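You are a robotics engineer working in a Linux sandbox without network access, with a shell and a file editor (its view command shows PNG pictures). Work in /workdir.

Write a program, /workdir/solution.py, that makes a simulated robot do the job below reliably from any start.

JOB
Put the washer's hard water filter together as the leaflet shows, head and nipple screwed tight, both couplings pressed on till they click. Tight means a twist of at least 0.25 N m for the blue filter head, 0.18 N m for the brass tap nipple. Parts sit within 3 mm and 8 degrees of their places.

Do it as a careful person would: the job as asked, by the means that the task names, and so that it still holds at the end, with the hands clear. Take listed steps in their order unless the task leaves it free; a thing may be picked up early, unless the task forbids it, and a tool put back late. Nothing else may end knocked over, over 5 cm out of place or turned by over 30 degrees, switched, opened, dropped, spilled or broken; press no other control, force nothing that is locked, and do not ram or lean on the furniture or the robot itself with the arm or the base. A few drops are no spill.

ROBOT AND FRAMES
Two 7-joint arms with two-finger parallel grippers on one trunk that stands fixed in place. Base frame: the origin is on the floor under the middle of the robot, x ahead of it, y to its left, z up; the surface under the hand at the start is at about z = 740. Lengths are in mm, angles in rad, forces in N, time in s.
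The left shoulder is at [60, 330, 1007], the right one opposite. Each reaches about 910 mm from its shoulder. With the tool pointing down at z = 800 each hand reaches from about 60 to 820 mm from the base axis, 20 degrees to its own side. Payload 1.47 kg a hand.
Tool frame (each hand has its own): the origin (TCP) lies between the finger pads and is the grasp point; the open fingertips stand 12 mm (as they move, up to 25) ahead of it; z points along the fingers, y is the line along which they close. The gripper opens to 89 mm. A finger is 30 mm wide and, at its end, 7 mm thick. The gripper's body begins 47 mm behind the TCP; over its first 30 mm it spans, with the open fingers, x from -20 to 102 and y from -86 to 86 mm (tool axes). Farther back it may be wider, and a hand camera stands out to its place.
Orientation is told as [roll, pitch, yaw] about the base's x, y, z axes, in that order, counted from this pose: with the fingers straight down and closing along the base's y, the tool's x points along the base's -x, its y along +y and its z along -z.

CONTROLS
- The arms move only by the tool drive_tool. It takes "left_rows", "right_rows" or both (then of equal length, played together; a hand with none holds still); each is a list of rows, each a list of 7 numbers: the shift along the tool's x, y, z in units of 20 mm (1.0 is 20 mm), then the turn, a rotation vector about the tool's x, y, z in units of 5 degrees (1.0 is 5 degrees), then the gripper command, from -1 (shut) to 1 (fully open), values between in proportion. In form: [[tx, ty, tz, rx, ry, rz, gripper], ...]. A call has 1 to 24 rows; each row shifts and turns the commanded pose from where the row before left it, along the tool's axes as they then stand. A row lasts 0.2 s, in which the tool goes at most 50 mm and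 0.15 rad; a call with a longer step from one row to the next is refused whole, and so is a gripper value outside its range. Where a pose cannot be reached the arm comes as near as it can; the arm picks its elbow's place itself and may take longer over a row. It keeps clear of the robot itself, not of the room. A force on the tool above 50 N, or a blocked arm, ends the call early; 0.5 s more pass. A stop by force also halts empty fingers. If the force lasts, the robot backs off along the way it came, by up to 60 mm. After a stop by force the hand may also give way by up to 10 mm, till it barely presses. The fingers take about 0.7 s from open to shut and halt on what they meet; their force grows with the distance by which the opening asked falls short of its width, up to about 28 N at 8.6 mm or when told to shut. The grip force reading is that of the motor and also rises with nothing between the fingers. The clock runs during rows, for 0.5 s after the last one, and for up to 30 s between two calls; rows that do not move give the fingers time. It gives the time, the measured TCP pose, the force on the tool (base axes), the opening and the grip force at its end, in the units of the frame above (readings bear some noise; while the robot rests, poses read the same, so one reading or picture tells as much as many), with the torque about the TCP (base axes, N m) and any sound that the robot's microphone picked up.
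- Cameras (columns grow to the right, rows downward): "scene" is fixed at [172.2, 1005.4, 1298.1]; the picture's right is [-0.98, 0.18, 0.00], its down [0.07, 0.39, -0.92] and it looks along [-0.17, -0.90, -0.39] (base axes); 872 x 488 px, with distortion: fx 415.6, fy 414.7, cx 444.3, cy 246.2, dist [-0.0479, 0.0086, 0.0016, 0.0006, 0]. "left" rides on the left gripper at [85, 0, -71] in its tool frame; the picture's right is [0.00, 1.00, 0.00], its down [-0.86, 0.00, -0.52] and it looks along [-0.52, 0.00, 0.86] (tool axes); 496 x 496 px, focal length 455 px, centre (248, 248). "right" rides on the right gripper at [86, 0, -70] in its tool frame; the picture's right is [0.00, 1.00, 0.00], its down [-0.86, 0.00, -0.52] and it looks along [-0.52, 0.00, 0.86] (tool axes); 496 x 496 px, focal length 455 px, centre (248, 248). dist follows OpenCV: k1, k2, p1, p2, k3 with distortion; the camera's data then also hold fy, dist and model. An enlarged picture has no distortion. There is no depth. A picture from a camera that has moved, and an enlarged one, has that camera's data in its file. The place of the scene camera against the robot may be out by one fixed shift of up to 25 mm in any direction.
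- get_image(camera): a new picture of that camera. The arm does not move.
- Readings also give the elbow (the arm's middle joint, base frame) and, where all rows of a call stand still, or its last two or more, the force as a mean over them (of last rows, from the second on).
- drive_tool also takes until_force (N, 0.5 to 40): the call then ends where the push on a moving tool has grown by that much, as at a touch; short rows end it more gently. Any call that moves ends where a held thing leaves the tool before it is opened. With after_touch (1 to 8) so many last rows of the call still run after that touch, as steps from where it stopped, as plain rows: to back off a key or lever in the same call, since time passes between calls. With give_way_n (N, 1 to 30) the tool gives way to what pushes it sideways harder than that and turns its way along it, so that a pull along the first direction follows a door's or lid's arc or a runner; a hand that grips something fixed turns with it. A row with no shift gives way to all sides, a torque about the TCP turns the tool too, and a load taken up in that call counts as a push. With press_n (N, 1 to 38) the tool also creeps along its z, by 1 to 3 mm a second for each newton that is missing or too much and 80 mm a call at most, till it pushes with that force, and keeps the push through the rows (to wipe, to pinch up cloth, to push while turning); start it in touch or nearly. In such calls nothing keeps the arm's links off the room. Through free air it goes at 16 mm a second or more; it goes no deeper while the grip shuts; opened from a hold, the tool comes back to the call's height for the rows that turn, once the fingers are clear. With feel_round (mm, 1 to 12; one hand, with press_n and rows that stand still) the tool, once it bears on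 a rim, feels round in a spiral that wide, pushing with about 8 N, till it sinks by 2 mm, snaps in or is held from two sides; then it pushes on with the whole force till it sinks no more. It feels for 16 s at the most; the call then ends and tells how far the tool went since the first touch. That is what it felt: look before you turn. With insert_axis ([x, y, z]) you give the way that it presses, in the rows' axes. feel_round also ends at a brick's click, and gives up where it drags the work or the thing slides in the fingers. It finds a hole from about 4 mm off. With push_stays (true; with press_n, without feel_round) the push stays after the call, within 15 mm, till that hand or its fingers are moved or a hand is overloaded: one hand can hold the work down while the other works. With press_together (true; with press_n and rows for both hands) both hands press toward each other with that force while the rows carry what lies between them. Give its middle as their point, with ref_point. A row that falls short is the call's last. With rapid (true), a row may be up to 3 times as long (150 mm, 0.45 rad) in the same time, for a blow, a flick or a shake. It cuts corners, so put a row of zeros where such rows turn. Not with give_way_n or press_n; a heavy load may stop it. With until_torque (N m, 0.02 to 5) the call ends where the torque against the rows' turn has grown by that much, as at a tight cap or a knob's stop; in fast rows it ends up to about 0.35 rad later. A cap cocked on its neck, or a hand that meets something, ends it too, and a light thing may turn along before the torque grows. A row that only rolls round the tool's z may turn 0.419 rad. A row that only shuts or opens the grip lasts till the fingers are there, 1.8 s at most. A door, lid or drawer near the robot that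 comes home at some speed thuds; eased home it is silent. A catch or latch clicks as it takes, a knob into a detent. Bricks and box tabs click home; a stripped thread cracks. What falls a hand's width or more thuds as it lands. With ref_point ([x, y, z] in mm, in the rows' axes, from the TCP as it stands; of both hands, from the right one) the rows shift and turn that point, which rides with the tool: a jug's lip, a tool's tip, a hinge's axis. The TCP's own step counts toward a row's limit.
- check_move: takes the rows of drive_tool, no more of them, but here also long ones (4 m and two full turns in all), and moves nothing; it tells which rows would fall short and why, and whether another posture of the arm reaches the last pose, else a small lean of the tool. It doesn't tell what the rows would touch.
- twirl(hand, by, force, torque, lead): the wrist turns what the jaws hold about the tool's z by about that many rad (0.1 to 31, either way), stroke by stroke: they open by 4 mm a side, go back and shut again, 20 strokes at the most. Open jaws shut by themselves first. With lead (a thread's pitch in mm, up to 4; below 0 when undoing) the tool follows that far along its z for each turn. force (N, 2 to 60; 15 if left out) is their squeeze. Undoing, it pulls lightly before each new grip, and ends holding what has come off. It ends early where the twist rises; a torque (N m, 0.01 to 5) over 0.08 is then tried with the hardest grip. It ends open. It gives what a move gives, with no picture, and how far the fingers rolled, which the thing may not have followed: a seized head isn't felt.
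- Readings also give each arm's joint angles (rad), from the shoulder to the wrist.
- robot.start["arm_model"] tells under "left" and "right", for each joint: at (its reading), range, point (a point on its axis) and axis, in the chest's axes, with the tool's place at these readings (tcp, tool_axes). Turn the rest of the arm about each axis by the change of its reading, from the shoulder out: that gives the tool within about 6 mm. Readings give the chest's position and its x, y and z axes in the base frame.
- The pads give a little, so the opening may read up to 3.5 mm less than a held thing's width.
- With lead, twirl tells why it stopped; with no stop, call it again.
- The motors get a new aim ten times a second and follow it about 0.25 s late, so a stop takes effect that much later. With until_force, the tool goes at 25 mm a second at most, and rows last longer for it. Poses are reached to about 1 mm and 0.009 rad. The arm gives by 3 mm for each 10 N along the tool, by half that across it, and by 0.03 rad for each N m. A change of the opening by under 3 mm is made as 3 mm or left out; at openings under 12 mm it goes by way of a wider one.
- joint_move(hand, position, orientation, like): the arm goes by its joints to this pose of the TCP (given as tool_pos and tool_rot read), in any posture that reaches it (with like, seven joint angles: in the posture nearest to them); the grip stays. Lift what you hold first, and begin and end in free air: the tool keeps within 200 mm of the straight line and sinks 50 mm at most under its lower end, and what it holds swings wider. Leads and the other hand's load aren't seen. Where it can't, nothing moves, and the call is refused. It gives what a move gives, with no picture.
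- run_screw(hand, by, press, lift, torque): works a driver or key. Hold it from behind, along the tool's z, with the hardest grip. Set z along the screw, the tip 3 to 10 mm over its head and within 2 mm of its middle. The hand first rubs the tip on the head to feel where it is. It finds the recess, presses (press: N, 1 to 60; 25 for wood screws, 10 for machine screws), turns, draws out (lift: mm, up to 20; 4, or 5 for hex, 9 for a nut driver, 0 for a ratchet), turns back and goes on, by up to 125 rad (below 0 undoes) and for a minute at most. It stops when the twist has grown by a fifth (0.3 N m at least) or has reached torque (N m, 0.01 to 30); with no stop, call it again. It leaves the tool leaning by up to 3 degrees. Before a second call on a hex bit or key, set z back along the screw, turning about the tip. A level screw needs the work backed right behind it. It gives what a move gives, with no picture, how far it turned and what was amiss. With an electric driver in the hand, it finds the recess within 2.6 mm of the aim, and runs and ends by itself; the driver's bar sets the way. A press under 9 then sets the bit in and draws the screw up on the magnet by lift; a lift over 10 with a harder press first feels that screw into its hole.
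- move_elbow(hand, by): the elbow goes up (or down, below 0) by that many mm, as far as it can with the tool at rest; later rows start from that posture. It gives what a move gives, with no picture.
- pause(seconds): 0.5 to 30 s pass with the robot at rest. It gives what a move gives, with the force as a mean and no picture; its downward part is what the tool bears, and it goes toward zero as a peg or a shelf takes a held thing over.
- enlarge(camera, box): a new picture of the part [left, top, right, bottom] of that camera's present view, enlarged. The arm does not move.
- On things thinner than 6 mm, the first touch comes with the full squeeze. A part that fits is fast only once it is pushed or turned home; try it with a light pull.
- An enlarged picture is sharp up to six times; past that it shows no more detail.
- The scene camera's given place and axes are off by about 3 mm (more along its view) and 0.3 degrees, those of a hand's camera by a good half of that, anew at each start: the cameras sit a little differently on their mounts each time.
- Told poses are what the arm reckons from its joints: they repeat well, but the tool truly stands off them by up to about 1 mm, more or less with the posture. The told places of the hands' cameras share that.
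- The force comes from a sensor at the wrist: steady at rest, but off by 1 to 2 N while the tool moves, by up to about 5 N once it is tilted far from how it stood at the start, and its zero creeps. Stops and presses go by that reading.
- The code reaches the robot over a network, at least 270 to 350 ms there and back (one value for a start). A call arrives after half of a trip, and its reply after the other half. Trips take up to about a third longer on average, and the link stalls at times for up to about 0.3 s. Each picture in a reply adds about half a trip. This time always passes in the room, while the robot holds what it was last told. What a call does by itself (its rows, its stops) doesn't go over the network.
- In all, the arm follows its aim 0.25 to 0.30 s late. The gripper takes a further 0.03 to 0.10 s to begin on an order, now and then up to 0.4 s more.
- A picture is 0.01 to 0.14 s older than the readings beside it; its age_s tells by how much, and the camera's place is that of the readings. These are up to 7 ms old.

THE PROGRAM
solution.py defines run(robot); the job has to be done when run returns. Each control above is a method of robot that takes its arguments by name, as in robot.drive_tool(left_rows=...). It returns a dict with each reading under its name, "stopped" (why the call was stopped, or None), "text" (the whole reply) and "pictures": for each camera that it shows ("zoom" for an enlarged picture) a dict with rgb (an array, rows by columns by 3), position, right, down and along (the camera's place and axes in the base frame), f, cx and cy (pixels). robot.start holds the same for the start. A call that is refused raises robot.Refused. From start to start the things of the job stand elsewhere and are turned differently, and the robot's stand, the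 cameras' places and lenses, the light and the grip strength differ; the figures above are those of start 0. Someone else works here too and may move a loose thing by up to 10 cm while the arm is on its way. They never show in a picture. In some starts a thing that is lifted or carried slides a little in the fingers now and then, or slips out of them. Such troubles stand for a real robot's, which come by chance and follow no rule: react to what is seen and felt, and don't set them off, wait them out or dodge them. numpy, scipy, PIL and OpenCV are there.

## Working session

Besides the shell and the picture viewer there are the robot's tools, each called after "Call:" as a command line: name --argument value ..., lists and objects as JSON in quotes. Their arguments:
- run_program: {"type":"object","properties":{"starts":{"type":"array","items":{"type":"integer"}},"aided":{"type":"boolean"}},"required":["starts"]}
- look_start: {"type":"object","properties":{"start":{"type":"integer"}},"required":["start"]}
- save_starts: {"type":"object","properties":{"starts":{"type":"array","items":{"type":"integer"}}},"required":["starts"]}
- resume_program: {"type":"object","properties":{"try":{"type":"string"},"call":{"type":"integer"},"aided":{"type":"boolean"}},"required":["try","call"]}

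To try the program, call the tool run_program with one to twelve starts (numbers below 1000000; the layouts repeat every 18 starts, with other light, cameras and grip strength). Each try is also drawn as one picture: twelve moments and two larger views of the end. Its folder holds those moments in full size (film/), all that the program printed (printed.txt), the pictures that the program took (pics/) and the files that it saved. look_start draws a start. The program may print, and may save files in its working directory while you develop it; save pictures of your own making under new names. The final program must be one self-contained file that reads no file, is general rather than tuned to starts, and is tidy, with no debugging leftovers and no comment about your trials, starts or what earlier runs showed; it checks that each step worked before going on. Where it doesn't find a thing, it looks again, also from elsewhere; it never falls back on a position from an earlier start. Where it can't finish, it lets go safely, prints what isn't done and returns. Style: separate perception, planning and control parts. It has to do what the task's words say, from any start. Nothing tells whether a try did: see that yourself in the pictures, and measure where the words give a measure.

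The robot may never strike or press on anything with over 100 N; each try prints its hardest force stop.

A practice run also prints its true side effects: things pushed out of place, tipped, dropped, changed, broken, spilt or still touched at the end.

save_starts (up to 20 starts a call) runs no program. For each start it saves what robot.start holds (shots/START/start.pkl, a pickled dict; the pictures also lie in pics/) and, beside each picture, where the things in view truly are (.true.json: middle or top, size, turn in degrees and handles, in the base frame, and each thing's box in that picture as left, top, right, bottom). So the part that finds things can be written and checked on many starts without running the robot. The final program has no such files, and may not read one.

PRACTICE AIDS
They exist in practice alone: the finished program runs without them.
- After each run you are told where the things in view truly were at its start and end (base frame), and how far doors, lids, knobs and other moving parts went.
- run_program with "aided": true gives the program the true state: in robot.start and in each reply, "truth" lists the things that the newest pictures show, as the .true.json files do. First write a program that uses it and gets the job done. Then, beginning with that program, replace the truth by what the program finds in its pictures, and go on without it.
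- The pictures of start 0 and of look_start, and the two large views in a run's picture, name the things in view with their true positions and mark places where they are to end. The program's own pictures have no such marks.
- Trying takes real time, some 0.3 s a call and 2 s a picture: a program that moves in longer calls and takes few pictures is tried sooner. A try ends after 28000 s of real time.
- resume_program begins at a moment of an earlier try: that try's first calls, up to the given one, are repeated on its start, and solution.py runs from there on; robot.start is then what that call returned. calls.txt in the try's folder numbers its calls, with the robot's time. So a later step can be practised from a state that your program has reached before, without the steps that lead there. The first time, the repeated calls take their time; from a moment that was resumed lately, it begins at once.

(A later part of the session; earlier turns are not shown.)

```bash
cd /workdir; cat src/3_planning.py
```

```text
# =====================================================================================
# Planning
# =====================================================================================

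LEANS = np.array([0, -6, 6, -12, 12, -18, 18]) * DEG
FINGER_HALF_WIDTH = 15.0
STANDOFF = 75.0  # how far back along its fingers a hand waits before it closes in
HOVER = 62.0  # how far over its seat a held part waits
HOLD_OPENING = 78.0
CROSSING_HEIGHTS = (835, 875, 925, 985, 1050)
ARMS_APART = 20.0
ARM_GAP_WORTH = 4.0  # the elbow is always near the wall, so a small gap there counts as much as a wide one at the hand
MIDFIELD = np.array([470.0, -100.0, TABLE])
PROPS, PROP_TOP = "props", TABLE + 18.5  # the low things on which a part may come to lie


class Arm:
    """The kinematics of one arm, for many poses at once, with its elbow up."""

    WRIST_REACH = 641.0
    FREE = [0, 1, 3, 4, 5]

    def __init__(self, model, chest):
        self.at, self.limits = np.array(model["at"]), np.array(model["range"])
        self.points, self.axes = chest.apply(model["point"]), unit(model["axis"]) @ chest.R.T
        frame = Rotation.from_matrix(np.transpose(model["tool_axes"])).as_matrix()
        self.tool = chest @ Pose(np.array(model["tcp"]), frame)
        self.shoulder = self.points[0]
        self.side = np.sign(self.shoulder[1])  # 1 for the left arm, -1 for the right
        place, heading = ((260, 530, 1080), -50) if self.side > 0 else ((280, -365, 1080), 80)
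        self.parking = Pose(np.array(place, float), tool_axes(heading * DEG))
        self.parked = self.solve([self.parking])[0]

    def forward(self, angles):
        """The tool's places and axes, and a point on each joint's axis with that axis."""
        count = len(angles)
        turns = turn((self.axes * (angles - self.at)[..., None]).reshape(-1, 3)).reshape(count, 7, 3, 3)
        rotation, shift = np.tile(np.eye(3), (count, 1, 1)), np.zeros((count, 3))
        points, axes = np.empty((count, 7, 3)), np.empty((count, 7, 3))
        for i in range(7):
            points[:, i], axes[:, i] = rotation @ self.points[i] + shift, rotation @ self.axes[i]
            rotation = rotation @ turns[:, i]
            shift = points[:, i] - rotation @ self.points[i]
        return shift + rotation @ self.tool.p, rotation @ self.tool.R, points, axes

    def balls(self, angles):
        """Centres and radii of balls round the arm, whose forearm bulges outward; the last three are its hand."""
        places, frames, points, axes = self.forward(angles)
        elbow, wrist = points[:, 3], points[:, 5]
        back = -axes[:, 4] * np.sign(np.sum(axes[:, 4] * (wrist - elbow), 1, keepdims=True))
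        elbow_out, wrist_out = self.side * axes[:, 3], self.side * axes[:, 5]
        balls = [(self.shoulder + k * (elbow - self.shoulder), 60) for k in (0.25, 0.5, 0.75, 1.0)]
        balls += [(elbow + 72 * elbow_out, 66), (wrist + 272 * back + 60 * elbow_out, 55)]
        balls += [(wrist + k * back, 50) for k in (270, 210, 150)]
        balls += [(wrist + 70 * back + 50 * wrist_out, 40), (wrist + 50 * wrist_out, 48), (wrist, 58)]
        balls += [(places + frames @ point, radius) for *point, radius in (
            (0, 0, -300, 52), (0, 0, -247, 52), (0, 0, -208, 42), (0, 0, -170, 42),
            (0, 0, -100, 62), (0, 0, -30, 62), (85, 0, -85, 35))]
        centres, radii = zip(*balls)
        return np.stack(centres, 1), np.array(radii, float)

    def solve(self, poses):
        """Joint angles for the poses, and how awkward each posture is (inf where there is none)."""
        places, goals = np.array([pose.p for pose in poses]), np.array([pose.R for pose in poses])
        outward = places - 247 * goals[..., 2] - self.shoulder
        angles = np.tile([0.0, 0.2, 0.0, 1.7, 0.0, 1.2, 0.0], (len(poses), 1))
        angles[:, 0] = self.axes[0, 2] * np.arctan2(outward[:, 1], outward[:, 0])
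        for _ in range(18):
            tips, frames, points, axes = self.forward(angles)
            error = np.hstack([(places - tips) / 300, goals[..., 2] - frames[..., 2]])
            slopes = np.concatenate([np.cross(axes, tips[:, None] - points) / 300,
                                     np.cross(axes, frames[:, None, :, 2])], 2)[:, self.FREE]
            damped = slopes @ slopes.transpose(0, 2, 1) + 1e-3 * np.eye(5)
            step = np.linalg.solve(damped, slopes @ error[..., None])[..., 0]
            angles[:, self.FREE] += step * 0.5 / np.maximum(np.abs(step).max(1, keepdims=True), 0.5)
        tips, frames, points, _ = self.forward(angles)
        across = np.einsum("nij,ni->nj", frames, goals[..., 0])
        angles[:, 6] = wrap(np.sign(self.axes[6] @ self.tool.z) * np.arctan2(across[:, 1], across[:, 0]))
        spare = np.minimum(angles - self.limits[:, 0], self.limits[:, 1] - angles).min(1)
        stretch = np.linalg.norm(points[:, 5] - self.shoulder, axis=1)
        cost = (2 * ramp(spare, 0.5, 0.1) + 3 * ramp(stretch, 590, self.WRIST_REACH) + 3 * ramp(stretch, 280, 180)
                + 5 * ramp(angles[:, 5], 0.7, 0.3) + ramp(np.abs(angles[:, 4]), 0.8, 1.8))
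        possible = ((np.linalg.norm(places - tips, axis=1) < 2) & (np.linalg.norm(error, axis=1) < 0.02)
                    & (spare > 0.12) & (stretch < self.WRIST_REACH) & (angles[:, 5] > 0.3) & (angles[:, 0] < 1.32))
        return angles, np.where(possible, cost, np.inf)


def spread_over(*spans, spacing=17.0):
    """Points on the faces of a box."""
    grids = [np.linspace(low, high, max(2, int(abs(high - low) / spacing) + 2)) for low, high in spans]
    return [point for point in product(*grids) if any(v in span for v, span in zip(point, spans))]


@lru_cache(maxsize=100)
def hand_points(opening):
    """Points on the fingers, and on the rest of the hand with its camera, in the tool frame."""
    tip, inner = finger_reach(opening), opening / 2
    finger = (spread_over((-15, 15), (inner, inner + 7), (tip, tip - 11))
              + spread_over((-15, 15), (inner + 13, inner + 14), (tip - 11, tip - 37)))
    link = [point for x in (-12, 12)
            for point in np.linspace((x, inner + 22, tip - 34), (x, 53 + 0.4 * opening, -35 - 0.35 * opening), 4)]
    camera = [(x, y, z) for x, z in ((74, -79), (99, -64), (111, -84), (86, -98), (92, -81), (62, -106), (45, -117))
              for y in (-14, 0, 14)]
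    body = (spread_over((-22, 28), (-53, 53), (-45, -100))
            + spread_over((-38, 38), (-50, 50), (-110, -180), spacing=25.0)
            + spread_over((-57, -40), (-25, 25), (-80, -118), spacing=25.0))
    mirror = np.array([1, -1, 1])
    return np.vstack([finger, finger * mirror]), np.vstack([link, link * mirror, camera, body])


def outline_points(part):
    """Points on a part's outside, in its own frame."""
    if part is BOWL:
        return np.vstack([part.shape.rim[::8], outline_points(FLANGE) + UP * (NECK_TOP - 3)])
    return np.concatenate([Solid.around(radius, height, HEADINGS[::2]) for radius, height in part.shape.corners])


def convex_pieces(part):
    """Sets of points whose hulls together hide the part; of the bowl, the base comes last."""
    if part is not BOWL:
        return [outline_points(part)]
    spigot = outline_points(SPIGOT) + [SPIGOT_PLACE, 0.0, BASE_HEIGHT]
    prisms = (outline_points(FLANGE), PORT_TOP), (part.shape.rim, BASE_HEIGHT)
    return [spigot] + [np.vstack([loop, loop + UP * top]) for loop, top in prisms]


@dataclass
class World:
    """What is believed: the room, the loose things and what has been fitted so far."""

    room: Room = field(default_factory=Room)
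    things: dict = field(default_factory=dict)
    fitted: dict = field(default_factory=dict)  # the height of each fitted part's origin
    fast: set = field(default_factory=set)  # the parts that were felt to get tight or heard to click
    last_seen: dict = field(default_factory=dict)
    uneven: list = field(default_factory=list)  # posts round places where nothing more is to be set down
    rest: np.ndarray = None  # where the ring's wooden rest stands
    station: np.ndarray = None  # where the spigot was when the bowl was found to be well placed

    def forget(self, part):
        self.last_seen[part] = self.things.pop(part).middle

    def make_way_for(self, thing):
        """Forget the small parts that were believed to be where this thing has turned up, unless it rests on one."""
        for part in () if thing.propped else self.things.keys() - {thing.part, BOWL, RING}:
            if any(level_distance(self.things[part].middle, post) < post[2] for post in self.posts_of(thing)):
                self.forget(part)

    def shift_bowl(self, by):
        self.things[BOWL] = replace(self.things[BOWL], pose=self.things[BOWL].pose.shifted(at_height(by, 0.0)))

    def seat(self, part, height):
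        """The part upright at this height over its place in the filter."""
        bowl = self.things[BOWL].pose
        aside = SPIGOT_PLACE if part in (GREY_COUPLING, SPIGOT) else 0.0
        return Thing(part, bowl @ Pose(np.array([aside, 0.0, height]), np.eye(3)))

    @property
    def spigot(self):
        return self.seat(SPIGOT, BASE_HEIGHT)

    def landmark(self, part=None):
        """What shows best where this part's seat is."""
        if part is GREY_COUPLING:
            return self.spigot
        for top in (NIPPLE, HEAD):
            if top in self.fitted:
                return self.seat(top, self.fitted[top])
        return self.seat(ROD, ROD_HEIGHT)

    def posts_of(self, thing, ignore=()):
        """Upright cylinders (x, y, radius, top) that contain the thing."""
        shape = thing.part.shape
        if thing.part is not BOWL:
            ends = [thing.pose.p + thing.pose.z * shape.height * k for k in (0.25, 0.75)]
            lying = np.hypot(*thing.pose.z[:2])
            top = thing.middle[2] + shape.height / 2 * abs(thing.pose.z[2]) + shape.radius * lying
            radius = REST_RADIUS if thing.part is RING and thing.raised else shape.radius + 3 * lying
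            return [(*end[:2], radius, top) for end in ends]
        spans = [(x, 31.0, BASE_HEIGHT) for x in (-5.0, 20.0, 45.0)]
        spans += [(0.0, 28.0, NECK_TOP), (SPIGOT_PLACE, 7.0, SPIGOT_TOP)]
        spans += [(SPIGOT_PLACE * (part is GREY_COUPLING), part.shape.radius, height + part.shape.height)
                  for part, height in self.fitted.items() if part not in ignore]
        tops = thing.pose.apply([(x, 0.0, top) for x, _, top in spans])
        return [(x, y, span[1], top) for (x, y, top), span in zip(tops, spans)]

    def posts(self, ignore=()):
        posts = [post for part, thing in self.things.items() if part not in ignore
                 for post in self.posts_of(thing, ignore)]
        if BOWL not in self.things and BOWL in self.last_seen:
            posts.append((*self.last_seen[BOWL][:2], 130.0, TABLE + 185))
        if self.rest is not None:
            posts.append((*self.rest[:2], REST_RADIUS, TABLE + REST_HEIGHT))
        if PROPS in ignore or RING in ignore and RING in self.things and self.things[RING].raised:
            posts = [post for post in posts if post[3] > PROP_TOP]
        return np.array(posts + self.room.clutter).reshape(-1, 4)

    def floor_under(self, thing):
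        """The top of the low thing on which this one lies, or else of the table."""
        return max((top for *place, radius, top in self.posts([thing.part])
                    if top <= PROP_TOP and level_distance(thing.middle, place) < radius), default=TABLE)

    def perched(self, thing):
        """Whether a small part has to be taken off some other thing before it can be handled as usual."""
        return thing.propped or thing.part is not RING and self.floor_under(thing) > TABLE

    def neighbours(self, part):
        """The loose parts close round this one, the nearest first."""
        gaps = {other: level_distance(thing.middle, self.things[part].middle) - other.shape.radius
                for other, thing in self.things.items() if other not in (part, BOWL)}
        return [self.things[other] for other in sorted(gaps, key=gaps.get) if gaps[other] < 60]

    def room_at(self, places, ignore=()):
        """How much bare table there is round each place."""
        posts = np.vstack([self.posts(ignore), *self.uneven])
        gaps = np.linalg.norm(places[:, None, :2] - posts[:, :2], axis=2) - posts[:, 2]
        return np.minimum(gaps.min(1, initial=np.inf), self.room.inset(places) - 15)


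@dataclass(frozen=True)
class Grasp:
    """Where a hand takes a thing, and how the thing then sits in its tool frame."""

    hand: object
    pose: Pose
    load: Thing
    width: float
    cost: float
    rough: bool = False  # whether depth and width are left to be felt

    @property
    def opening(self):
        return self.width + {RING: 10.0, BOWL: 24.0}.get(self.load.part, 18.0)


def fingers_at(tips, axes, width):
    """The tool pose that puts the middle of the fingertips here."""
    return Pose(tips - finger_reach(width) * axes[:, 2], axes)


def backed_off(pose, distance=STANDOFF):
    return pose.shifted(-distance * pose.z)


def top_grasps(hand, thing, lean, higher=0.0):
    """Grasps of an upright thing from above, with the hand leaning so far toward its camera."""
    part = thing.part
    upright = Pose(thing.pose.p, tilted(thing.heading if part is BOWL else 0.0))
    walls = product((RING_WALL, -RING_WALL), (0, 5 * DEG, 10 * DEG)) if part is RING else [(0.0, 0.0)]
    for (aside, side), heading in product(walls, HEADINGS):
        axes = tool_axes(heading, lean)
        tips = upright.p + UP * (part.tips + higher + 9 * abs(np.sin(lean))) + aside * axes[:, 1]
        load = Thing(part, fingers_at(tips, axes, part.width).inverse() @ upright)
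        if part is BOWL:
            pose, swing = thing.pose @ load.pose.inverse(), abs(load.pose.R[0, 0])
        else:
            pose, swing = fingers_at(tips, tool_axes(heading, lean, side * np.sign(aside)), part.width), 0.0
        yield Grasp(hand, pose, load, part.width, (0.45 * abs(lean) + 0.5 * side) / DEG + swing)


def slant_grasps(hand, ring, prop):
    """Grasps of the wall of a ring that lies on a prop of this height; the higher the wall is there, the better."""
    for heading, aside in product(HEADINGS, (RING_WALL, -RING_WALL)):
        axes = tool_axes(heading)
        outward = aside * axes[:, 1]
        tips = at_height(ring.middle + outward * np.cos(ring.tilt), TABLE + prop + 0.8)
        pose = fingers_at(tips, axes, RING.width)
        yield Grasp(hand, pose, Thing(RING, pose.inverse() @ ring.pose), RING.width, 15 * outward @ ring.pose.z)


def rough_grasps(hand, thing, floor):
    """Grasps of a perched part across its axis, anywhere along the pads and down to the floor under it."""
    part, rests = thing.part, Pose(thing.pose.p, tilted(thing.heading, thing.tilt))
    width = part.width if thing.upright else part.girth
    for heading, lean, place in product(thing.heading + HEADINGS, np.array([0, -15, 15, 30]) * DEG, (0, -9, 9)):
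        axes = tool_axes(heading, lean)
< truncated lines 277-450 >
...nore = [step.part] if step.part is GREY_COUPLING else [step.part, BOWL]
        costs = self.rate(hand, [pose.shifted(-depth * UP) for pose in poses], width + 12, ignore=ignore, landing=True)
        costs += 0.3 * self.rate(hand, [pose.shifted(HOVER * UP) for pose in poses], width + 12, ignore=ignore)
        over_all = max(HOVER, 210 - step.mouth) if YELLOW_COUPLING in self.world.fitted else HOVER
        return poses, costs + 0.5 * hand.arm.solve([pose.shifted(over_all * UP) for pose in poses])[1]

    def grasp_to_fit(self, thing, step):
        """The best grasp of an upright part with which it can also be fitted, or None."""
        grasps = []
        for hand, lean in product(self.hands, (0.0,) if thing.part is RING else LEANS):
            own = list(top_grasps(hand, thing, lean))
            onward = self.seatings(hand, step, own[0].load, thing.part.width)[1].min()
            grasps += [replace(grasp, cost=grasp.cost + onward) for grasp in own if np.isfinite(onward)]
        return next(iter(self.ranked(grasps)), None)

    def grasp_on_seat(self, step, seen):
        """The best grasp of a part on its seat."""
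        grasps, costs = [], []
        for hand, lean in product(self.hands, LEANS if step.clicks else (0.0,)):
            own = list(slant_grasps(hand, seen, NECK_TOP) if step.part is RING else top_grasps(hand, seen, lean))
            ignore = [step.part] if step.part is GREY_COUPLING else [BOWL]
            ratings = self.rate_landings(hand, [grasp.pose for grasp in own], own[0].width + 12, ignore)
            grasps += own
            costs += [grasp.cost + rating for grasp, rating in zip(own, ratings)]
        return cheapest(grasps, costs, f"take hold of the {step.part.name}")

    def fingertips_at(self, tips, opening, along):
        """A hand and its pose, pointing down, with the middle of its fingertips here and their line nearly this way."""
        poses = [fingers_at(tips, tool_axes(heading), opening) for heading in HEADINGS]
        askew = np.array([10 * abs(pose.R[:, 0] @ along) for pose in poses])
        costs = [self.rate_landings(hand, poses, opening, [BOWL]) + askew for hand in self.hands]
        return cheapest(list(product(self.hands, poses)), np.concatenate(costs), "reach the top of the filter")

    # Moving things about on the table

    def _places(self, spacing):
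        places = np.array(list(product(np.arange(300, 680, spacing), np.arange(-420, 200, spacing), [TABLE])))
        return places[self.world.room.inset(places) > 55]

    def free_spots(self, hand, part, near, count):
        """Roomy places on the table that the hand reaches with ease, not too far from here."""
        places = self._places(20.0)
        room = self.world.room_at(places, [part])
        reach = np.linalg.norm((places - hand.arm.shoulder)[:, :2], axis=1)
        costs = (0.06 * np.linalg.norm(places - near, axis=1) + 0.2 * np.maximum(np.abs(reach - 470) - 60, 0)
                 - np.minimum(room, 90) + 0.4 * np.maximum(170 - self.world.room.inset(places), 0))
        if BOWL in self.world.things:
            costs += 0.5 * np.maximum(190 - np.linalg.norm(places - self.world.things[BOWL].pose.p, axis=1), 0)
        spots = []
        for i in np.argsort(costs):
            wanted = room[i] > part.shape.radius + 20 and len(spots) < count
            if wanted and all(level_distance(places[i], spot) > 70 for spot in spots):
                spots.append(places[i])
        return spots

    def _landings(self, hand, load, opening, goals_for):
        goals, costs = goals_for(hand)
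        poses = [goal.pose @ load.pose.inverse() for goal in goals]
        return goals, (costs + self.rate_landings(hand, poses, opening, [load.part], load) if goals else costs)

    def _best_move(self, grasps, goals_for, what):
        """The best of the grasps for reaching one of the goals, which `goals_for` lists with their costs."""
        goals_for = lru_cache(goals_for)
        costs = [grasp.cost + self._landings(grasp.hand, grasp.load, grasp.opening, goals_for)[1].min(initial=np.inf)
                 for grasp in grasps]
        return cheapest([replace(grasp, cost=cost) for grasp, cost in zip(grasps, costs)], costs, what), goals_for

    def landing(self, hand, goals_for):
        """The best of the goals for what the hand holds, as it holds it."""
        goals, costs = self._landings(hand, hand.load, hand.opening + 18, goals_for)
        return cheapest(goals, costs, f"put the {hand.load.part.name} down")

    def _resting_goals(self, hand, part, near, tilts):
        ways = list(product(enumerate(self.free_spots(hand, part, at_height(near, TABLE), 5)), HEADINGS[::2], tilts))
        return ([resting(part, spot, heading, tilt) for (_, spot), heading, tilt in ways],
                np.array([0.5 * rank + 8 * abs(tilt - tilts[0]) for (rank, _), _, tilt in ways]))

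    def stand_up(self, thing):
        """How to take a thing that isn't upright and turn it toward its foot."""
        leans, tilts = way_up(thing)
        grasps = self.ranked([grasp for hand in self.hands for grasp in righting_grasps(hand, thing, leans)])
        best_of_each_lean = {(grasp.hand, round(grasp.pose.R[2, 0], 2)): grasp for grasp in reversed(grasps)}
        return self._best_move(sorted(best_of_each_lean.values(), key=attrgetter("cost"))[:10],
                               lambda hand: self._resting_goals(hand, thing.part, thing.middle, np.array(tilts) * DEG),
                               f"stand the {thing.part.name} up")

    def shift(self, thing):
        """How to bring a thing, as it rests, to where there is more room to handle it."""
        def goals_for(hand):
            goals, costs = self._resting_goals(hand, thing.part, MIDFIELD, (0.0 if thing.upright else thing.tilt,))
            if goals and not thing.upright:
                onward = [next(righting_grasps(hand, goal, way_up(thing)[0][-2:])) for goal in goals]
                costs = costs + self.rate_landings(hand, [g.pose for g in onward], onward[0].opening, [thing.part])
            return goals, costs

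        grasps = self.ranked([grasp for hand in self.hands for grasp in shifting_grasps(hand, thing)])
        return self._best_move(grasps[:4], goals_for, f"shift the {thing.part.name}")

    def pluck(self, thing):
        """How to take a part off what it lies on or against, and put it on the bare table."""
        part, floor = thing.part, self.world.floor_under(thing)
        ways = [slant_grasps(hand, thing, REST_HEIGHT) if part is RING else rough_grasps(hand, thing, floor)
                for hand in self.hands]
        tilts = (0.0, thing.tilt) if part is RING else (thing.tilt,)
        return self._best_move(self.ranked([grasp for grasps in ways for grasp in grasps])[:4],
                               lambda hand: self._resting_goals(hand, part, thing.middle, tilts),
                               f"get at the {part.name}")

    def prepare(self, thing, any_way=False):
        """How to make a thing fit to be taken: stand it up if need be and if that is easy enough, else shift it."""
        if self.world.perched(thing):
            return self.pluck(thing)
        plans = [(self.stand_up, 0.0)] * (not thing.upright) + [(self.shift, 14.0)] + [(self.pluck, 70.0)] * any_way
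        moves, costs = [], []
        for plan, detour in plans:
            if min(costs, default=np.inf) > detour:
                with suppress(NoWay):
                    moves.append(plan(thing))
                    costs.append(moves[-1][0].cost + detour)
        return cheapest(moves, costs, f"handle the {thing.part.name}")

    def put_aside(self, hand):
        """Where to set down what the hand holds, if need be in another attitude than it is held in."""
        held = Thing(hand.load.part, hand.pose @ hand.load.pose)
        tilts = list(dict.fromkeys((0.0 if held.upright else held.tilt, 0.0, *held.part.lies_at, *held.part.lands_at)))
        return self.landing(hand, lambda _: self._resting_goals(hand, held.part, held.middle, tilts))

    # The bowl's station

    @staticmethod
    def hold_pose(bowl):
        """Where the left hand pinches the base, leaning in over the spigot."""
        axes = tool_axes(heading_of(bowl.R[:, 0]), 37 * DEG)
        return fingers_at(bowl.apply([55.0, 0.0, 2.0]) - FINGER_HALF_WIDTH * axes[:, 0], axes, 2 * BASE_HALF_WIDTH)

    def rate_stations(self, bowls):
        """How awkward the job would be with the bowl at each of these poses."""
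        left = self.hands[0]
        gone = [BOWL] + [step.part for step in LEAFLET[:4]] + [HEAD]
        costs = self.rate_landings(left, [self.hold_pose(bowl) for bowl in bowls], HOLD_OPENING, gone)
        costs += np.array([4 * abs(wrap(heading_of(bowl.R[:, 0]) - 80 * DEG)) ** 2 for bowl in bowls])
        for hand, height in zip(self.hands, (220.0, 290.0)):
            away = [heading_of(bowl.p - hand.arm.shoulder) for bowl in bowls]
            costs += hand.arm.solve([Pose(bowl.p + height * UP, tool_axes(h)) for bowl, h in zip(bowls, away)])[1]
            costs += [3 * ramp(level_distance(bowl.p, hand.arm.shoulder), 540, 660) for bowl in bowls]
        axis, toe = (self.world.room_at(np.array([bowl.apply([x, 0, 0]) for bowl in bowls]), [BOWL]) for x in (0, 45))
        costs += 8 * ramp(axis, 105, 45) ** 2 + 2 * ramp(toe, 70, 40)
        return np.where(np.minimum(axis, toe) < 42, np.inf, costs)

    def move_to_station(self, elsewhere=False):
        """How to bring the bowl to where both hands can work on it; None if it is well placed and may stay."""
        bowl = self.world.things[BOWL]
        places = self._places(20.0)
        places = places[(self.world.room_at(places, [BOWL]) > 42) & (places[:, 1] > -220)]
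        stations = [Pose(place, tilted(heading * DEG)) for place in places for heading in (55, 75, 95)]
        costs = self.rate_stations([bowl.pose] + stations)
        if elsewhere:
            costs[1:] += [20 * ramp(level_distance(station.p, bowl.pose.p), 170, 100) for station in stations]
        elif costs[0] < costs.min() + 3 and not bowl.propped:
            return None
        costs = costs[1:] + 0.004 * np.array([level_distance(station.p, bowl.pose.p) for station in stations])
        best = np.argsort(costs)[:25]
        higher = 24.0 if HEAD in self.world.fast else 0.0
        leans = (40, 50) if NIPPLE in self.world.fitted else (0, -8, 8, -25, 25)
        grasps = self.ranked([grasp for hand, lean in product(self.hands, leans)
                              for grasp in top_grasps(hand, bowl, lean * DEG, higher)])
        goals = [Thing(BOWL, stations[i]) for i in best]
        return self._best_move(grasps[:14], lambda _: (goals, costs[best]), "move the bowl")

    def screwing_grip(self, hand, point):
        """The roll of a grip at this point on the filter from which the wrist turns freely both ways."""
        grips = [Pose(point, tool_axes(heading)) for heading in HEADINGS]
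        costs = self.rate(hand, grips, 66, ignore=[BOWL]) + 2 * np.abs(hand.arm.solve(grips)[0][:, 6])
        return cheapest(grips, costs, "turn the part")

    # Looking and travelling

    def viewpoint(self, hands, target, distance, slope, heading):
        """A hand and its pose to see the target from this far, as nearly as may be from this side."""
        options, costs = [], []
        for hand in hands:
            mount = hand.lens.mount
            frames = [tool_axes(heading + offset, np.arccos(-mount.z[0]) - slope) for offset in HEADINGS]
            poses = [Pose(target - axes @ (mount.p + distance * mount.z), axes) for axes in frames]
            options += [(hand, pose) for pose in poses]
            costs += list(self.rate(hand, poses, hand.opening, 20.0) + 6 * np.abs(wrap(HEADINGS)))
        return cheapest(options, costs, "get a view")

    def opposite_views(self, hand, point):
        """Four poses over a point: from two opposite sides, each near and far."""
        rounds = [[Pose(point + UP * height, tool_axes(heading + side)) for side, height in
                   ((0, 110), (0, 35), (np.pi, 35), (np.pi, 110))] for heading in HEADINGS]
        costs = self.rate(hand, sum(rounds, []), hand.opening, 10.0).reshape(-1, 4).sum(1)
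        return cheapest(rounds, costs, "look at the bowl from both sides")

    def _leg_is_clear(self, hand, start, end):
        """Whether the straight way between two postures has room, and more of it far from its ends."""
        angles = np.linspace(start, end, 8 + int(12 * np.abs(end - start).max()))
        places, frames = hand.arm.forward(angles)[:2]
        astray = np.linalg.norm(np.cross(places - places[0], unit(places[-1] - places[0])), axis=1).max()
        if astray > 180 or places[:, 2].min() < min(places[[0, -1], 2]) - 40:
            return False
        gaps = self.clearance(hand, angles, hand.opening, load=hand.load, ignore=[hand.load.part] if hand.load else ())
        sweep = level_distance(places[0], places[-1]) + 100 * np.linalg.norm(turn_between(frames[0], frames[-1]))
        growth = np.linspace(0, 0.1 * sweep, len(gaps))
        return (gaps >= np.minimum(np.minimum(gaps[0] + growth, gaps[-1] + growth[::-1]) - 3, 22)).all()

    def routes(self, hand, goal, height):
        """Clear routes that cross over at this height or more, the shortest first, as lists of (pose, angles)."""
        def above(pose):
            outward = at_height(pose.p - hand.arm.shoulder, 0.0)
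            ways = [UP, UP - 0.45 * unit(outward)][:1 + (np.linalg.norm(outward) > 590)]
            rises = [z - pose.p[2] for z in CROSSING_HEIGHTS if z > pose.p[2] + 10 and z >= height]
            return [pose.shifted(way * rise) for rise in rises for way in ways]

        def length(way):
            return (0.4 + np.linalg.norm(np.diff(angles[list(way)], axis=0), axis=1)).sum()

        side = hand.arm.side
        hubs = [Pose(np.array([x, y * side, 1060.0]), tool_axes(heading))
                for x, y in ((300, 365), (520, 340), (430, 200), (450, 0))
                for heading in (heading_of(hand.pose.R[:, 0]), heading_of(goal.R[:, 0]), -0.3 * side)]
        poses, stages = [hand.pose, goal], []
        for stage, needless in ((above(hand.pose), hand.pose.p[2] + 10 >= height), (hubs, True),
                                (above(goal), goal.p[2] + 10 >= height)):
            stages.append([()] * bool(needless) + [(len(poses) + i,) for i in range(len(stage))])
            poses += stage
        angles, costs = hand.arm.solve(poses)
        angles[0], costs[0] = hand.joints, 0.0
        ways = [(0, *sum(stops, ()), 1) for stops in product(*stages)]
        ways = [way for way in ways if np.isfinite(costs[list(way)]).all()]
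        is_clear = lru_cache(None)(lambda start, end: self._leg_is_clear(hand, angles[start], angles[end]))
        for way in sorted(ways, key=length):
            if is_clear(*way[-2:]) and all(is_clear(*leg) for leg in zip(way, way[1:])):
                yield [(poses[i], angles[i]) for i in way[1:]]
```

```bash
cd /workdir; sed -n 275,452p src/3_planning.py
```

```text
    for heading, lean, place in product(thing.heading + HEADINGS, np.array([0, -15, 15, 30]) * DEG, (0, -9, 9)):
        axes = tool_axes(heading, lean)
        tips = at_height(thing.middle, floor + 0.7 + FINGER_HALF_WIDTH * abs(np.sin(lean))) + place * level(heading)
        pose = fingers_at(tips, axes, LONGEST_AT)
        cost = 25 * abs(axes[:, 1] @ rests.z) + 0.3 * abs(place) + 0.3 * abs(lean) / DEG
        yield Grasp(hand, pose, Thing(part, pose.inverse() @ rests), width, cost, rough=True)


def leaning_tools(heading, leans):
    """For each lean toward the heading, the tool with its camera on the high side and on the low side."""
    for lean in leans:
        yield lean, tool_axes(heading + np.pi, -lean)
        yield lean, tool_axes(heading, lean)


def up_the_pads(heading, lean):
    """The way along a leaning fingertip's edge from its low corner to its high one."""
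    return UP * np.sin(lean) - level(heading) * np.cos(lean)


def side_grasps(hand, thing, leans, side=0.0):
    """Grasps across a lying thing, with the hand leaning toward its top and by `side` round its axis."""
    part, heading = thing.part, thing.heading
    lying = Pose(thing.pose.p, tilted(heading, thing.tilt))
    for lean, axes in leaning_tools(heading, leans):
        half_edge = -FINGER_HALF_WIDTH * up_the_pads(heading, lean)
        rise = TABLE + 2.0 + 22 * abs(side) + max(-2 * half_edge[2], 0.0) - lying.p[2]
        corner = lying.p + UP * rise + level(heading) * (1.5 - rise * lying.z[2]) / np.sin(thing.tilt)
        load = fingers_at(corner + half_edge, axes, part.girth).inverse() @ lying
        yield Grasp(hand, lying.rolled(side) @ load.inverse(), Thing(part, load), part.girth, 0.4 * abs(side) / DEG)


def end_grasps(hand, thing, leans):
    """Grasps of a lying thing by its ends, anywhere across the pads; a cartridge may be taken off its axis."""
    part, lying = thing.part, Pose(thing.pose.p, tilted(thing.heading, thing.tilt))
    places, leeway = ((10, 0, -10, -17), 10.0) if part.reversible else ((10, 0, -10), 1.0)
    for heading, place in product(thing.heading + np.array([90, -90]) * DEG, places):
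        for lean, axes in leaning_tools(heading, leans):
            tips = thing.middle + 4.5 * axes[:, 2] + place * up_the_pads(heading, lean)
            rise = max(TABLE + 1 + FINGER_HALF_WIDTH * np.sin(lean) - tips[2], 0.0)
            if rise < leeway:
                pose = fingers_at(tips + UP * rise, axes, part.shape.height)
                yield Grasp(hand, pose, Thing(part, pose.inverse() @ lying), part.shape.height, 20.0 + 0.2 * abs(place))


def corner_grasps(hand, thing, leans):
    """Grasps of an upright or capsized thing with the lowest corners of the pads, for a hand that may lean far."""
    part, headings = thing.part, thing.heading + HEADINGS
    if thing.upright:
        point, width, cost = thing.pose.p + UP * (part.tips + 4.5), part.width, 20.0
    else:
        point, width, cost = thing.pose.apply(UP * part.shape.belly), part.girth, 0.0
        headings = headings if thing.tilt > 170 * DEG else headings[:1]
    for heading in headings:
        for lean, axes in leaning_tools(heading, leans):
            pose = fingers_at(point + 4.5 * axes[:, 2] + 10 * (lean > 0) * up_the_pads(heading, lean), axes, width)
            load = pose.inverse() @ Pose(thing.pose.p, tilted(heading, thing.tilt))
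            yield Grasp(hand, pose, Thing(part, load), width, cost)


def righting_grasps(hand, thing, leans):
    return (corner_grasps if thing.capsized else side_grasps)(hand, thing, np.array(leans) * DEG)


def way_up(thing):
    """The leans at which to take a thing that isn't upright and the tilts at which to let it go, in degrees.

    Let go aslant, a thing rights itself; a disc does so even from its edge.
    From their tops, the head and the washer take two turns.
    """
    if not thing.capsized:
        return range(25, 61, 5), (6, 14)
    if thing.part is WASHER:
        return ((10, 20, 30, 40), (115,)) if thing.tilt > 140 * DEG else ((40, 50, 60), (34, 39))
    if thing.part is not HEAD:
        return (45, 64, 67), (70, 74)
    return ((10, 20, 30, 40), (132,)) if thing.tilt > 160 * DEG else ((30, 40, 50, 60), (36, 44))


def shifting_grasps(hand, thing):
    """All the grasps with which a thing could be carried as it rests."""
    if thing.upright:
        for lean in (0,) if thing.part is RING else (0, -10, 10, -20):
            yield from top_grasps(hand, thing, lean * DEG)
    if not (thing.upright or thing.capsized):
        for side in (0, -10, 10, -18, 18):
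            yield from side_grasps(hand, thing, np.arange(-30, 31, 10) * DEG, side * DEG)
        yield from end_grasps(hand, thing, np.array([0, 10, 20, 30, 45, 60]) * DEG)
    elif thing.part is not RING:
        yield from corner_grasps(hand, thing, np.array([0, 30, 45, 60]) * DEG)


def cheapest(options, costs, what):
    if not len(options) or not np.isfinite(np.min(costs)):
        raise NoWay(f"no way to {what}")
    return options[int(np.argmin(costs))]


class Planner:
    """Chooses poses and routes that the arms reach and that keep clear of everything."""

    def __init__(self, world, hands):
        self.world, self.hands = world, hands
        self.dead_ends = []  # hands and poses that have not worked

    def clearance(self, hand, angles, opening, poses=None, load=None, ignore=(), landing=False):
        """The least gap round hand, load and arm in each posture.

        Goal `poses` count on the other arm being parked. In a `landing` fingers and load may come to the table.
        """
        other = next(h for h in self.hands if h is not hand)
        places, frames = hand.arm.forward(angles)[:2]
        if poses is not None:
            places, frames = np.array([pose.p for pose in poses]), np.array([pose.R for pose in poses])
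        fingers, body = hand_points(round(opening))
        carried = load.pose.apply(outline_points(load.part)) if load else np.zeros((0, 3))
        points = places[:, None] + np.vstack([body, fingers, carried]) @ frames.transpose(0, 2, 1)
        centres, radii = hand.arm.balls(angles)
        its_centres, its_radii = other.arm.balls(other.joints[None] if poses is None else other.arm.parked)
        between = np.linalg.norm(centres[:, :, None] - its_centres, axis=3) - radii[:, None] - its_radii
        centres, radii = centres[:, :-3], radii[:-3]
        gaps = [points[:, :len(body) if landing else None, 2] - TABLE, self.world.room.clearance(points),
                centres[..., 2] - TABLE - radii, between.min(2) - ARMS_APART,
                ARM_GAP_WORTH * (self.world.room.clearance(centres) - radii)]
        lowest = points[..., 2].min(0)
        for x, y, radius, top in self.world.posts(ignore):
            low = points[:, lowest < top + 40]
            beside, above = np.hypot(low[..., 0] - x, low[..., 1] - y) - radius, low[..., 2] - top
            gaps.append(np.where((beside > 0) & (above > 0), np.hypot(beside, above), np.maximum(beside, above)))
            beside, above = np.hypot(centres[..., 0] - x, centres[..., 1] - y), np.maximum(centres[..., 2] - top, 0)
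            gaps.append(np.hypot(beside, above) - radii - radius)
        return np.min([gap.min(1, initial=np.inf) for gap in gaps], 0)

    def rate(self, hand, poses, opening, least=3.0, **surroundings):
        """How awkward each pose is for the hand: inf where it is out of reach or has too little room."""
        angles, costs = hand.arm.solve(poses)
        places, frames = np.array([pose.p for pose in poses]), np.array([pose.R for pose in poses])
        costs += 6 * ramp(-hand.arm.side * places[:, 1], 180, 380) + 10 * ramp(angles[:, 0], 1.05, 1.3)
        for end in (pose for its_hand, pose in self.dead_ends if its_hand is hand):
            costs += 25 * ((np.linalg.norm(places - end.p, axis=1) < 40) & (np.sum(frames * end.R, (1, 2)) > 2.6))
        some = np.flatnonzero(np.isfinite(costs))
        if len(some):
            gaps = self.clearance(hand, angles[some], opening, [poses[i] for i in some], **surroundings)
            costs[some] += np.where(gaps < least, np.inf, 12 * np.exp(-np.maximum(gaps, 0) / 11))
        return costs

    def rate_landings(self, hand, poses, opening, ignore=(), load=None):
        """As `rate`, for poses to which the hand comes along its fingers."""
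        costs = self.rate(hand, poses, opening, ignore=ignore, load=load, landing=True)
        for distance, least in ((STANDOFF / 2, 3.0), (STANDOFF, 8.0)):
            some = np.flatnonzero(np.isfinite(costs))
            if len(some):
                standoffs = [backed_off(poses[i], distance) for i in some]
                costs[some] += 0.3 * self.rate(hand, standoffs, opening, least, ignore=ignore)
        return costs

    def ranked(self, grasps):
        """Those of the grasps that can be made, the easiest first."""
        rated = []
        for hand, opening in dict.fromkeys((grasp.hand, grasp.opening) for grasp in grasps):
            own = [grasp for grasp in grasps if grasp.hand is hand and grasp.opening == opening]
            poses, ignore = [grasp.pose for grasp in own], [own[0].load.part] + [PROPS] * own[0].rough
            costs = self.rate_landings(hand, poses, opening, ignore)
            if own[0].rough:
                costs += self.rate(hand, poses, opening / 3, 1.0, ignore=ignore, landing=True)
            rated += [replace(g, cost=g.cost + c) for g, c in zip(own, costs) if np.isfinite(g.cost + c)]
        return sorted(rated, key=lambda grasp: grasp.cost)

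    # Fitting parts

    def seatings(self, hand, step, load, width):
        """Tool poses that hold the load on the rim of its seat, and how awkward each is."""
        mouth = self.world.seat(step.part, step.mouth).pose
        depth = step.mouth - (step.home if step.clicks else step.lodged)
        poses = [mouth.rolled(heading) @ load.pose.inverse() for heading in HEADINGS]
        ignore = [step.part] if step.part is GREY_COUPLING else [step.part, BOWL]
        costs = self.rate(hand, [pose.shifted(-depth * UP) for pose in poses], width + 12, ignore=ignore, landing=True)
        costs += 0.3 * self.rate(hand, [pose.shifted(HOVER * UP) for pose in poses], width + 12, ignore=ignore)
```

```bash
cd /workdir; sed -n 1,400p src/4_control.py
```

```text
# =====================================================================================
# Control
# =====================================================================================

FULLY_OPEN, NARROWEST = 89.0, 4.5
TOUCH, PROD, NUDGE, PRESS = 3.5, 8.0, 12.0, 38.0  # N
BOWL_WEIGHT = 2.4  # N, with what is in it
SNUG = 3.6  # how far the ring is drawn back against the neck
STEADY, PARALLAX = 5.0, 18.0  # how far a part on the table, or a perched one, may seem to move between views
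SIGHT_BIAS = 0.7  # a held part sits this much nearer the camera than it seems to, against a seat farther off


class Refusal(Trouble):
    """The robot would not make a move."""


class Blocked(Trouble):
    """An arm met something on its way."""


class Link:
    """The line to the robot; it keeps the newest readings and counts the clicks that are heard."""

    def __init__(self, robot):
        self.robot, self.reading, self.clicks = robot, robot.start, 0

    def call(self, control, **arguments):
        try:
            reply = getattr(self.robot, control)(**arguments)
        except self.robot.Refused as refusal:
            raise Refusal(f"{control} was refused: {refusal}") from None
        if "left_tool_pos" in reply:
            self.reading = reply
        self.clicks += any(sound in reply["text"] for sound in ("click", "snap"))
        return reply


class Hand:
    """One arm with its gripper and camera. `aim` is the commanded pose, `load` what it holds."""

    def __init__(self, link, side):
        self.link, self.side = link, side
        start = link.reading
        chest = Pose(np.array(start["chest position"], float), np.transpose(start["chest axes"]))
        self.arm = Arm(start["arm_model"][side], chest)
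        self.lens = Lens(start["pictures"][side], self.pose)
        self.aim, self.asked = self.pose, min(self.opening, FULLY_OPEN)
        self.load = None
        self.steadying = False

    def _read(self, name):
        return np.array(self.link.reading[f"{self.side}_{name}"], float)

    @property
    def pose(self):
        return Pose(self._read("tool_pos"), Rotation.from_euler("xyz", self._read("tool_rot")).as_matrix() @ TOOL_DOWN)

    @property
    def opening(self):
        return float(self._read("opening"))

    @property
    def joints(self):
        return self._read("joint angles")

    @property
    def load_height(self):
        return float((self.pose @ self.load.pose).p[2] - TABLE)

    def view(self, focus, radius=None, past_load=True):
        """A picture: the whole view, or an enlargement of a ball round the focus."""
        if radius is None:
            picture = self.link.call("get_image", camera=self.side)["pictures"][self.side]
        else:
            box = self.lens.box_round(self.pose, focus, radius)
            picture = self.link.call("enlarge", camera=self.side, box=box)["pictures"]["zoom"]
        if self.lens.cast is None:
            self.lens.learn_cast(picture)
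        view = View(picture, self.lens, self.pose, self.opening, focus)
        if self.load and past_load:
            view.cover((view.tool @ self.load.pose).apply(outline_points(self.load.part)), 1.5)
        return view

    def weigh(self):
        """The downward pull on the wrist."""
        self.link.call("pause", seconds=0.5)
        return -float(self._read("wrist_force")[2])

    @property
    def slack(self):
        """Whether the fingers have closed in as far as they were asked to."""
        return self.opening < self.asked + 1.5

    def _check_load(self):
        if self.load and self.slack:
            raise Trouble(f"the {self.load.part.name} has slipped")

    def follow(self, poses, **guards):
        """Go through the poses, one row each; return the robot's replies."""
        replies = []
        for first in range(0, len(poses), 24):
            batch = poses[first:first + 24]
            steps = [start.inverse() @ end for start, end in zip([self.aim, *batch], batch)]
            rows = [[*map(float, step.p / 20), *map(float, turn_between(np.eye(3), step.R) / (5 * DEG)),
                     float(2 * self.asked / FULLY_OPEN - 1)] for step in steps]
            replies.append(self.link.call("drive_tool", **{f"{self.side}_rows": rows}, **guards))
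            strayed = np.linalg.norm(self.pose.p - batch[-1].p) > 3 and "until_force" not in guards
            self.aim = self.pose if replies[-1]["stopped"] or strayed else batch[-1]
            self._check_load()
            if replies[-1]["stopped"]:
                break
        return replies

    @staticmethod
    def line(start, goal, step):
        rotation = turn_between(start.R, goal.R)
        count = int(max(np.linalg.norm(goal.p - start.p) / step, np.linalg.norm(rotation) / 0.14)) + 1
        shares = np.arange(1, count + 1) / count
        return [Pose(start.p + share * (goal.p - start.p), turn(share * rotation) @ start.R) for share in shares]

    def slide(self, goal, step=20.0):
        """Go straight to the goal, through free air."""
        stopped = self.follow(self.line(self.aim, goal, step))[-1]["stopped"]
        if stopped:
            raise Trouble(stopped)

    def withdraw(self):
        self.slide(backed_off(self.aim), 12.0)

    def feel(self, goal, slow=10.0, force=TOUCH):
        """Go straight toward the goal, the last stretch slowly; tell whether something was touched."""
        way = goal.p - self.aim.p
        brink = goal.shifted(-unit(way) * slow)
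        quick = self.line(self.aim, brink, 10.0) if np.linalg.norm(way) > slow + 2 else []
        poses = quick + (self.line(brink if quick else self.aim, goal, 1.3) if slow or not quick else [])
        return bool(self.follow(poses, until_force=force)[-1]["stopped"])

    def trim(self, goal):
        """Go to the goal and take up what the arm falls short of it by; tell whether the way was free."""
        if self.feel(goal, 0.0, 6.0):
            return False
        short = goal.p - self.pose.p
        if np.linalg.norm(short[:2]) > 0.25:
            self.slide(self.aim.shifted(short))
        return True

    def swing(self, goal, angles):
        """Go to the goal by the joints."""
        reply = self.link.call("joint_move", hand=self.side, position=goal.p.tolist(), like=angles.tolist(),
                               orientation=Rotation.from_matrix(goal.R @ TOOL_DOWN).as_euler("xyz").tolist())
        self.aim = self.pose if reply["stopped"] else goal
        self._check_load()
        if reply["stopped"]:
            raise (Trouble if "left the tool" in reply["stopped"] else Blocked)(reply["stopped"])

    def twirl(self, twist, pitch):
        """Screw down what stands between the fingers, by a good turn; tell whether it is tight."""
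        reply = self.link.call("twirl", hand=self.side, by=8.0, force=20, torque=twist, lead=pitch)
        self.aim, self.asked = self.pose, min(self.opening, FULLY_OPEN)
        return "rose to the torque" in reply["text"]

    def open_to(self, width):
        if abs(width - self.asked) > 1:
            self.asked = float(np.clip(width, 0, FULLY_OPEN))
            self.follow([self.aim])

    def close_on(self, width):
        """Squeeze something this wide; tell whether it is there."""
        self.open_to(max(width - 11, NARROWEST))
        return max(width - 4.5, self.asked + 1.5) < self.opening < width + 3.5

    def let_go(self, width):
        self.load = None
        self.open_to(width)


class Mover:
    """Takes the hands about the room."""

    def __init__(self, planner):
        self.planner, self.hands = planner, planner.hands

    def _follow(self, hand, route):
        """Go along a route; if something is in the way, go back to the last stop."""
        for stop in route:
            last_stop = hand.pose, hand.joints
            try:
                hand.swing(*stop)
            except Blocked:
                self.planner.dead_ends.append((hand, route[-1][0]))
                hand.swing(*last_stop)
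                raise

    def _go(self, hand, goal):
        if np.linalg.norm(goal.p - hand.pose.p) < 2 and np.linalg.norm(turn_between(hand.pose.R, goal.R)) < 0.03:
            return
        for height in (TABLE, *CROSSING_HEIGHTS[1:]):
            for route in islice(self.planner.routes(hand, goal, height), 3):
                with suppress(Refusal):
                    return self._follow(hand, route)
        self.planner.dead_ends.append((hand, goal))
        raise NoWay(f"no clear way for the {hand.side} hand")

    def park(self, hand):
        self._go(hand, hand.arm.parking)

    def travel(self, hand, goal):
        """Take a hand to the goal, with the other one out of the way unless it is needed."""
        other = next(h for h in self.hands if h is not hand)
        if not other.steadying:
            try:
                self.park(other)
            except NoWay:
                self.park(hand)
                self.park(other)
        self._go(hand, goal)


class Scout:
    """Points the cameras at things and keeps the world up to date with what they show."""

    SURVEY = ((500, 130, 185), (480, -130, 175), (440, -410, 150), (660, -300, 165))

    def __init__(self, world, mover):
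        self.world, self.mover, self.hands = world, mover, mover.hands
        self.sides = cycle((70 * DEG, 100 * DEG, 50 * DEG))
        self.hard_to_see = set()

    def _take_up(self, hands, target, distance, slope, heading):
        """Bring one of the hands to where its camera looks at the target."""
        hand, pose = self.mover.planner.viewpoint(hands, target, distance, slope, heading)
        if not hand.load:
            hand.open_to(FULLY_OPEN)
        self.mover.travel(hand, pose)
        return hand

    def _view_from(self, target, distance, slope, heading):
        hand = self._take_up(self.hands[:1] if target[1] > 60 else self.hands[1:], target, distance, slope, heading)
        return hand, hand.view(target)

    def _recognise(self, hand, view, wanted, known=(), fallen=False):
        """Look closely at each spot, known things apart, that might be a wanted part; keep each one's best sighting."""
        things = self.world.things
        loose = [step.part for step in LEAFLET if step.part not in self.world.fitted]
        for thing in known:
            bare_base = thing.part is BOWL and not {HEAD, RING} & {*wanted}  # the other parts show well on it
            for piece in convex_pieces(thing.part)[:-1 if bare_base else None]:
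                view.cover(thing.pose.apply(piece))

        def vacant(place):
            taken = [*known, *(thing for thing in things.values() if thing.part in wanted and thing.match > SURE_MATCH)]
            return self.world.room.holds(place) and all(level_distance(place, other.middle) > 22 for other in taken)

        guesses = [guess for part in wanted for guess in detect(view, part, vacant, fallen)]
        visited = []
        for guess in sorted(guesses, key=BY_MATCH, reverse=True):
            needed = things[guess.part].match - 0.1 if guess.part in things else 0.3
            looked_at = any(level_distance(guess.middle, place) < 20 for place in visited)
            if guess.match < needed or looked_at or not vacant(guess.middle):
                continue
            visited.append(guess.middle)
            best = identify(hand.view(guess.middle, 95 if guess.part is BOWL else 48), guess, loose, fallen)
            if best.part in wanted and best.match > (things[best.part].match if best.part in things else GOOD_MATCH):
                things[best.part] = best

    def survey(self):
        """Look over the whole table."""
        for x, y, heading in self.SURVEY:
            hand, view = self._view_from(np.array([x, y, TABLE]), 560, 66 * DEG, heading * DEG)
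            self.world.room.add(view)
            self._recognise(hand, view, [BOWL] + [step.part for step in LEAFLET])
        if not self.world.things:
            raise Trouble("none of the parts is to be seen")
        room = self.world.room
        room.measure(self.world.things.values())
        self.world.things = {part: thing for part, thing in self.world.things.items() if room.holds(thing.middle)}

    def search(self, part):
        """Look for a part whose place isn't known, and tell whether it is found.

        It is sought where it was, then everywhere, at last also in the places of things that it may have knocked away.
        """
        things = self.world.things
        if part in things:
            return True
        lookouts = [(self.world.last_seen[part], 400, 70, 180)] if part in self.world.last_seen else []
        lookouts += [((x, y), 560, 66, heading) for x, y, heading in self.SURVEY]
        lookouts += [(self.world.spigot.middle, 330, 65, things[BOWL].heading / DEG)] if BOWL in things else []
        lookouts += [((x, y), 430, 60, 180 - np.sign(y) * 60) for x in (380, 620) for y in (-380, -130, 130)]
        for looks, (place, distance, slope, heading) in enumerate(lookouts):
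            known = [things[other] for other in things.keys() - {part} if other is BOWL or looks <= len(self.SURVEY)]
            with suppress(Trouble):
                hand, view = self._view_from(at_height(place, TABLE), distance, slope * DEG, heading * DEG)
                self._recognise(hand, view, [part], known, fallen=True)
            if part in things and (things[part].match > SURE_MATCH or looks >= len(self.SURVEY)):
                self.world.make_way_for(things[part])
                return True
        return False

    def locate(self, part):
        if not self.search(part):
            raise Trouble(f"the {part.name} is nowhere to be seen")
        return self.world.things[part]

    def confirm(self, hand, part, leeway=STEADY):
        """Look at a part from where the hand is; it has to be about where it was."""
        thing = self.world.things[part]
        focus, radius = (thing.pose.apply([15, 0, 35]), 85) if part is BOWL else (thing.middle, part.shape.radius + 28)
        seen = recheck(hand.view(focus, radius), thing)
        if seen.match < (0.28 if level_distance(seen.middle, thing.middle) < leeway else GOOD_MATCH):
            self.world.forget(part)
            raise Trouble(f"the {part.name} is not where it was")
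        self.world.things[part] = seen
        return seen

    def sight_landmark(self, hand, part=None):
        """Measure where the seat for this part is, and put the bowl there."""
        for again in (False, True):
            if again or part is GREY_COUPLING:
                self.confirm(hand, BOWL)
            landmark = self.world.landmark(part)
            view = hand.view(landmark.middle, landmark.part.shape.radius + 14)
            seen = fit_landmark(view, landmark)
            if seen.match > 0.42:
                self.world.shift_bowl(seen.pose.p - landmark.pose.p)
                return view, seen
        raise Hidden(f"the {landmark.part.name} does not show clearly")

    def sight_load(self, hand):
        """Measure how the held part sits between the fingers; if that fails, it is to be gripped anew, once."""
        held = Thing(hand.load.part, hand.pose @ hand.load.pose)
        seen = fit_in_hand(hand.view(held.middle, held.part.shape.radius + 20, past_load=False), hand.load)
        if seen.match > POOR_MATCH:
            hand.load = seen
        elif held.part not in self.hard_to_see:
            self.hard_to_see.add(held.part)
            raise Trouble(f"the {held.part.name} does not show clearly in the hand")

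    def calibrate(self, hand):
        """Learn how the hand's camera truly sits, from opposite views of the top of the filter."""
        if hand.lens.calibrated:
            return
        landmark = self.world.landmark()
        top = landmark.pose.p + UP * (landmark.part.shape.height + 16)
        hand.open_to(FULLY_OPEN)
        sightings = []
        for pose in self.mover.planner.opposite_views(hand, top):
            self.mover.travel(hand, pose)
            if not sightings:
                self.confirm(hand, BOWL)
            view, seen = self.sight_landmark(hand)
            sightings.append((view, seen.middle))
        hand.lens.calibrate(sightings)
        if not hand.lens.calibrated:
            raise Trouble("the views of the bowl do not agree")

    def _nearest_hand(self, point):
        return min(self.hands, key=lambda hand: np.linalg.norm(hand.pose.p - point))

    def peer_in(self, step):
        """Look into a part's hollow from above; tell whether the part shows, and whether it sticks out."""
        self.locate(BOWL)
        mouth = self.world.seat(step.part, step.mouth).pose.p
        hand = self._nearest_hand(mouth)
        self._take_up([hand], mouth, 190, 62 * DEG, heading_of(hand.pose.R[:, 0]))
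        try:
            self.sight_landmark(hand)
        except Hidden:
            return True, True
        home, mouth = (self.world.seat(step.part, height) for height in (step.home, step.mouth))
        view = hand.view((home.middle + mouth.pose.p) / 2, (step.mouth - step.home) / 3 + 25)
        rim = mouth.pose.apply(Solid.around(13.0, 0.0, HEADINGS))
        on_rim = step.part is WASHER and paint_share(view, rim, RED) > 0.14
        return on_rim or (shows_ribs if step.part is STRAINER else shows_paint)(view, home), on_rim

    def inspect(self, step):
        """The part as it sits on its seat, seen from the side; each look is from another side than the last."""
        bowl = self.locate(BOWL)
        seat = self.world.seat(step.part, (step.home + step.mouth) / 2)
        hand = self._nearest_hand(seat.middle)
        self._take_up([hand], (seat.middle + bowl.middle) / 2, 260, 35 * DEG, bowl.heading + next(self.sides))
        if level_distance(self.confirm(hand, BOWL).pose.p, bowl.pose.p) > 6 or step.part is not GREY_COUPLING:
            seat = self.world.seat(step.part, (step.home + step.mouth) / 2)
        shape = step.part.shape
        view = hand.view(seat.middle, (step.mouth - step.home + shape.height) / 3 + shape.radius + 8)
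        if step.part is RING:
            return fit_ring(view, self.world.seat(RING, step.home))
        return fit_height(view, seat, step.home - 3, step.mouth + 4)


class Worker:
    """Handles the parts: takes, sets down, seats, screws and presses them."""

    SEARCH = np.array([(0, 0), (-1.1, 0), (1.1, 0), (0, 1.1), (0, -1.1), (2.3, 0), (-2.2, 0), (0, 0)])

    def __init__(self, world, mover, scout):
        self.world, self.mover, self.scout, self.planner = world, mover, scout, mover.planner
        self.left, self.right = mover.hands

    def _close_in(self, hand, pose, width, part):
```

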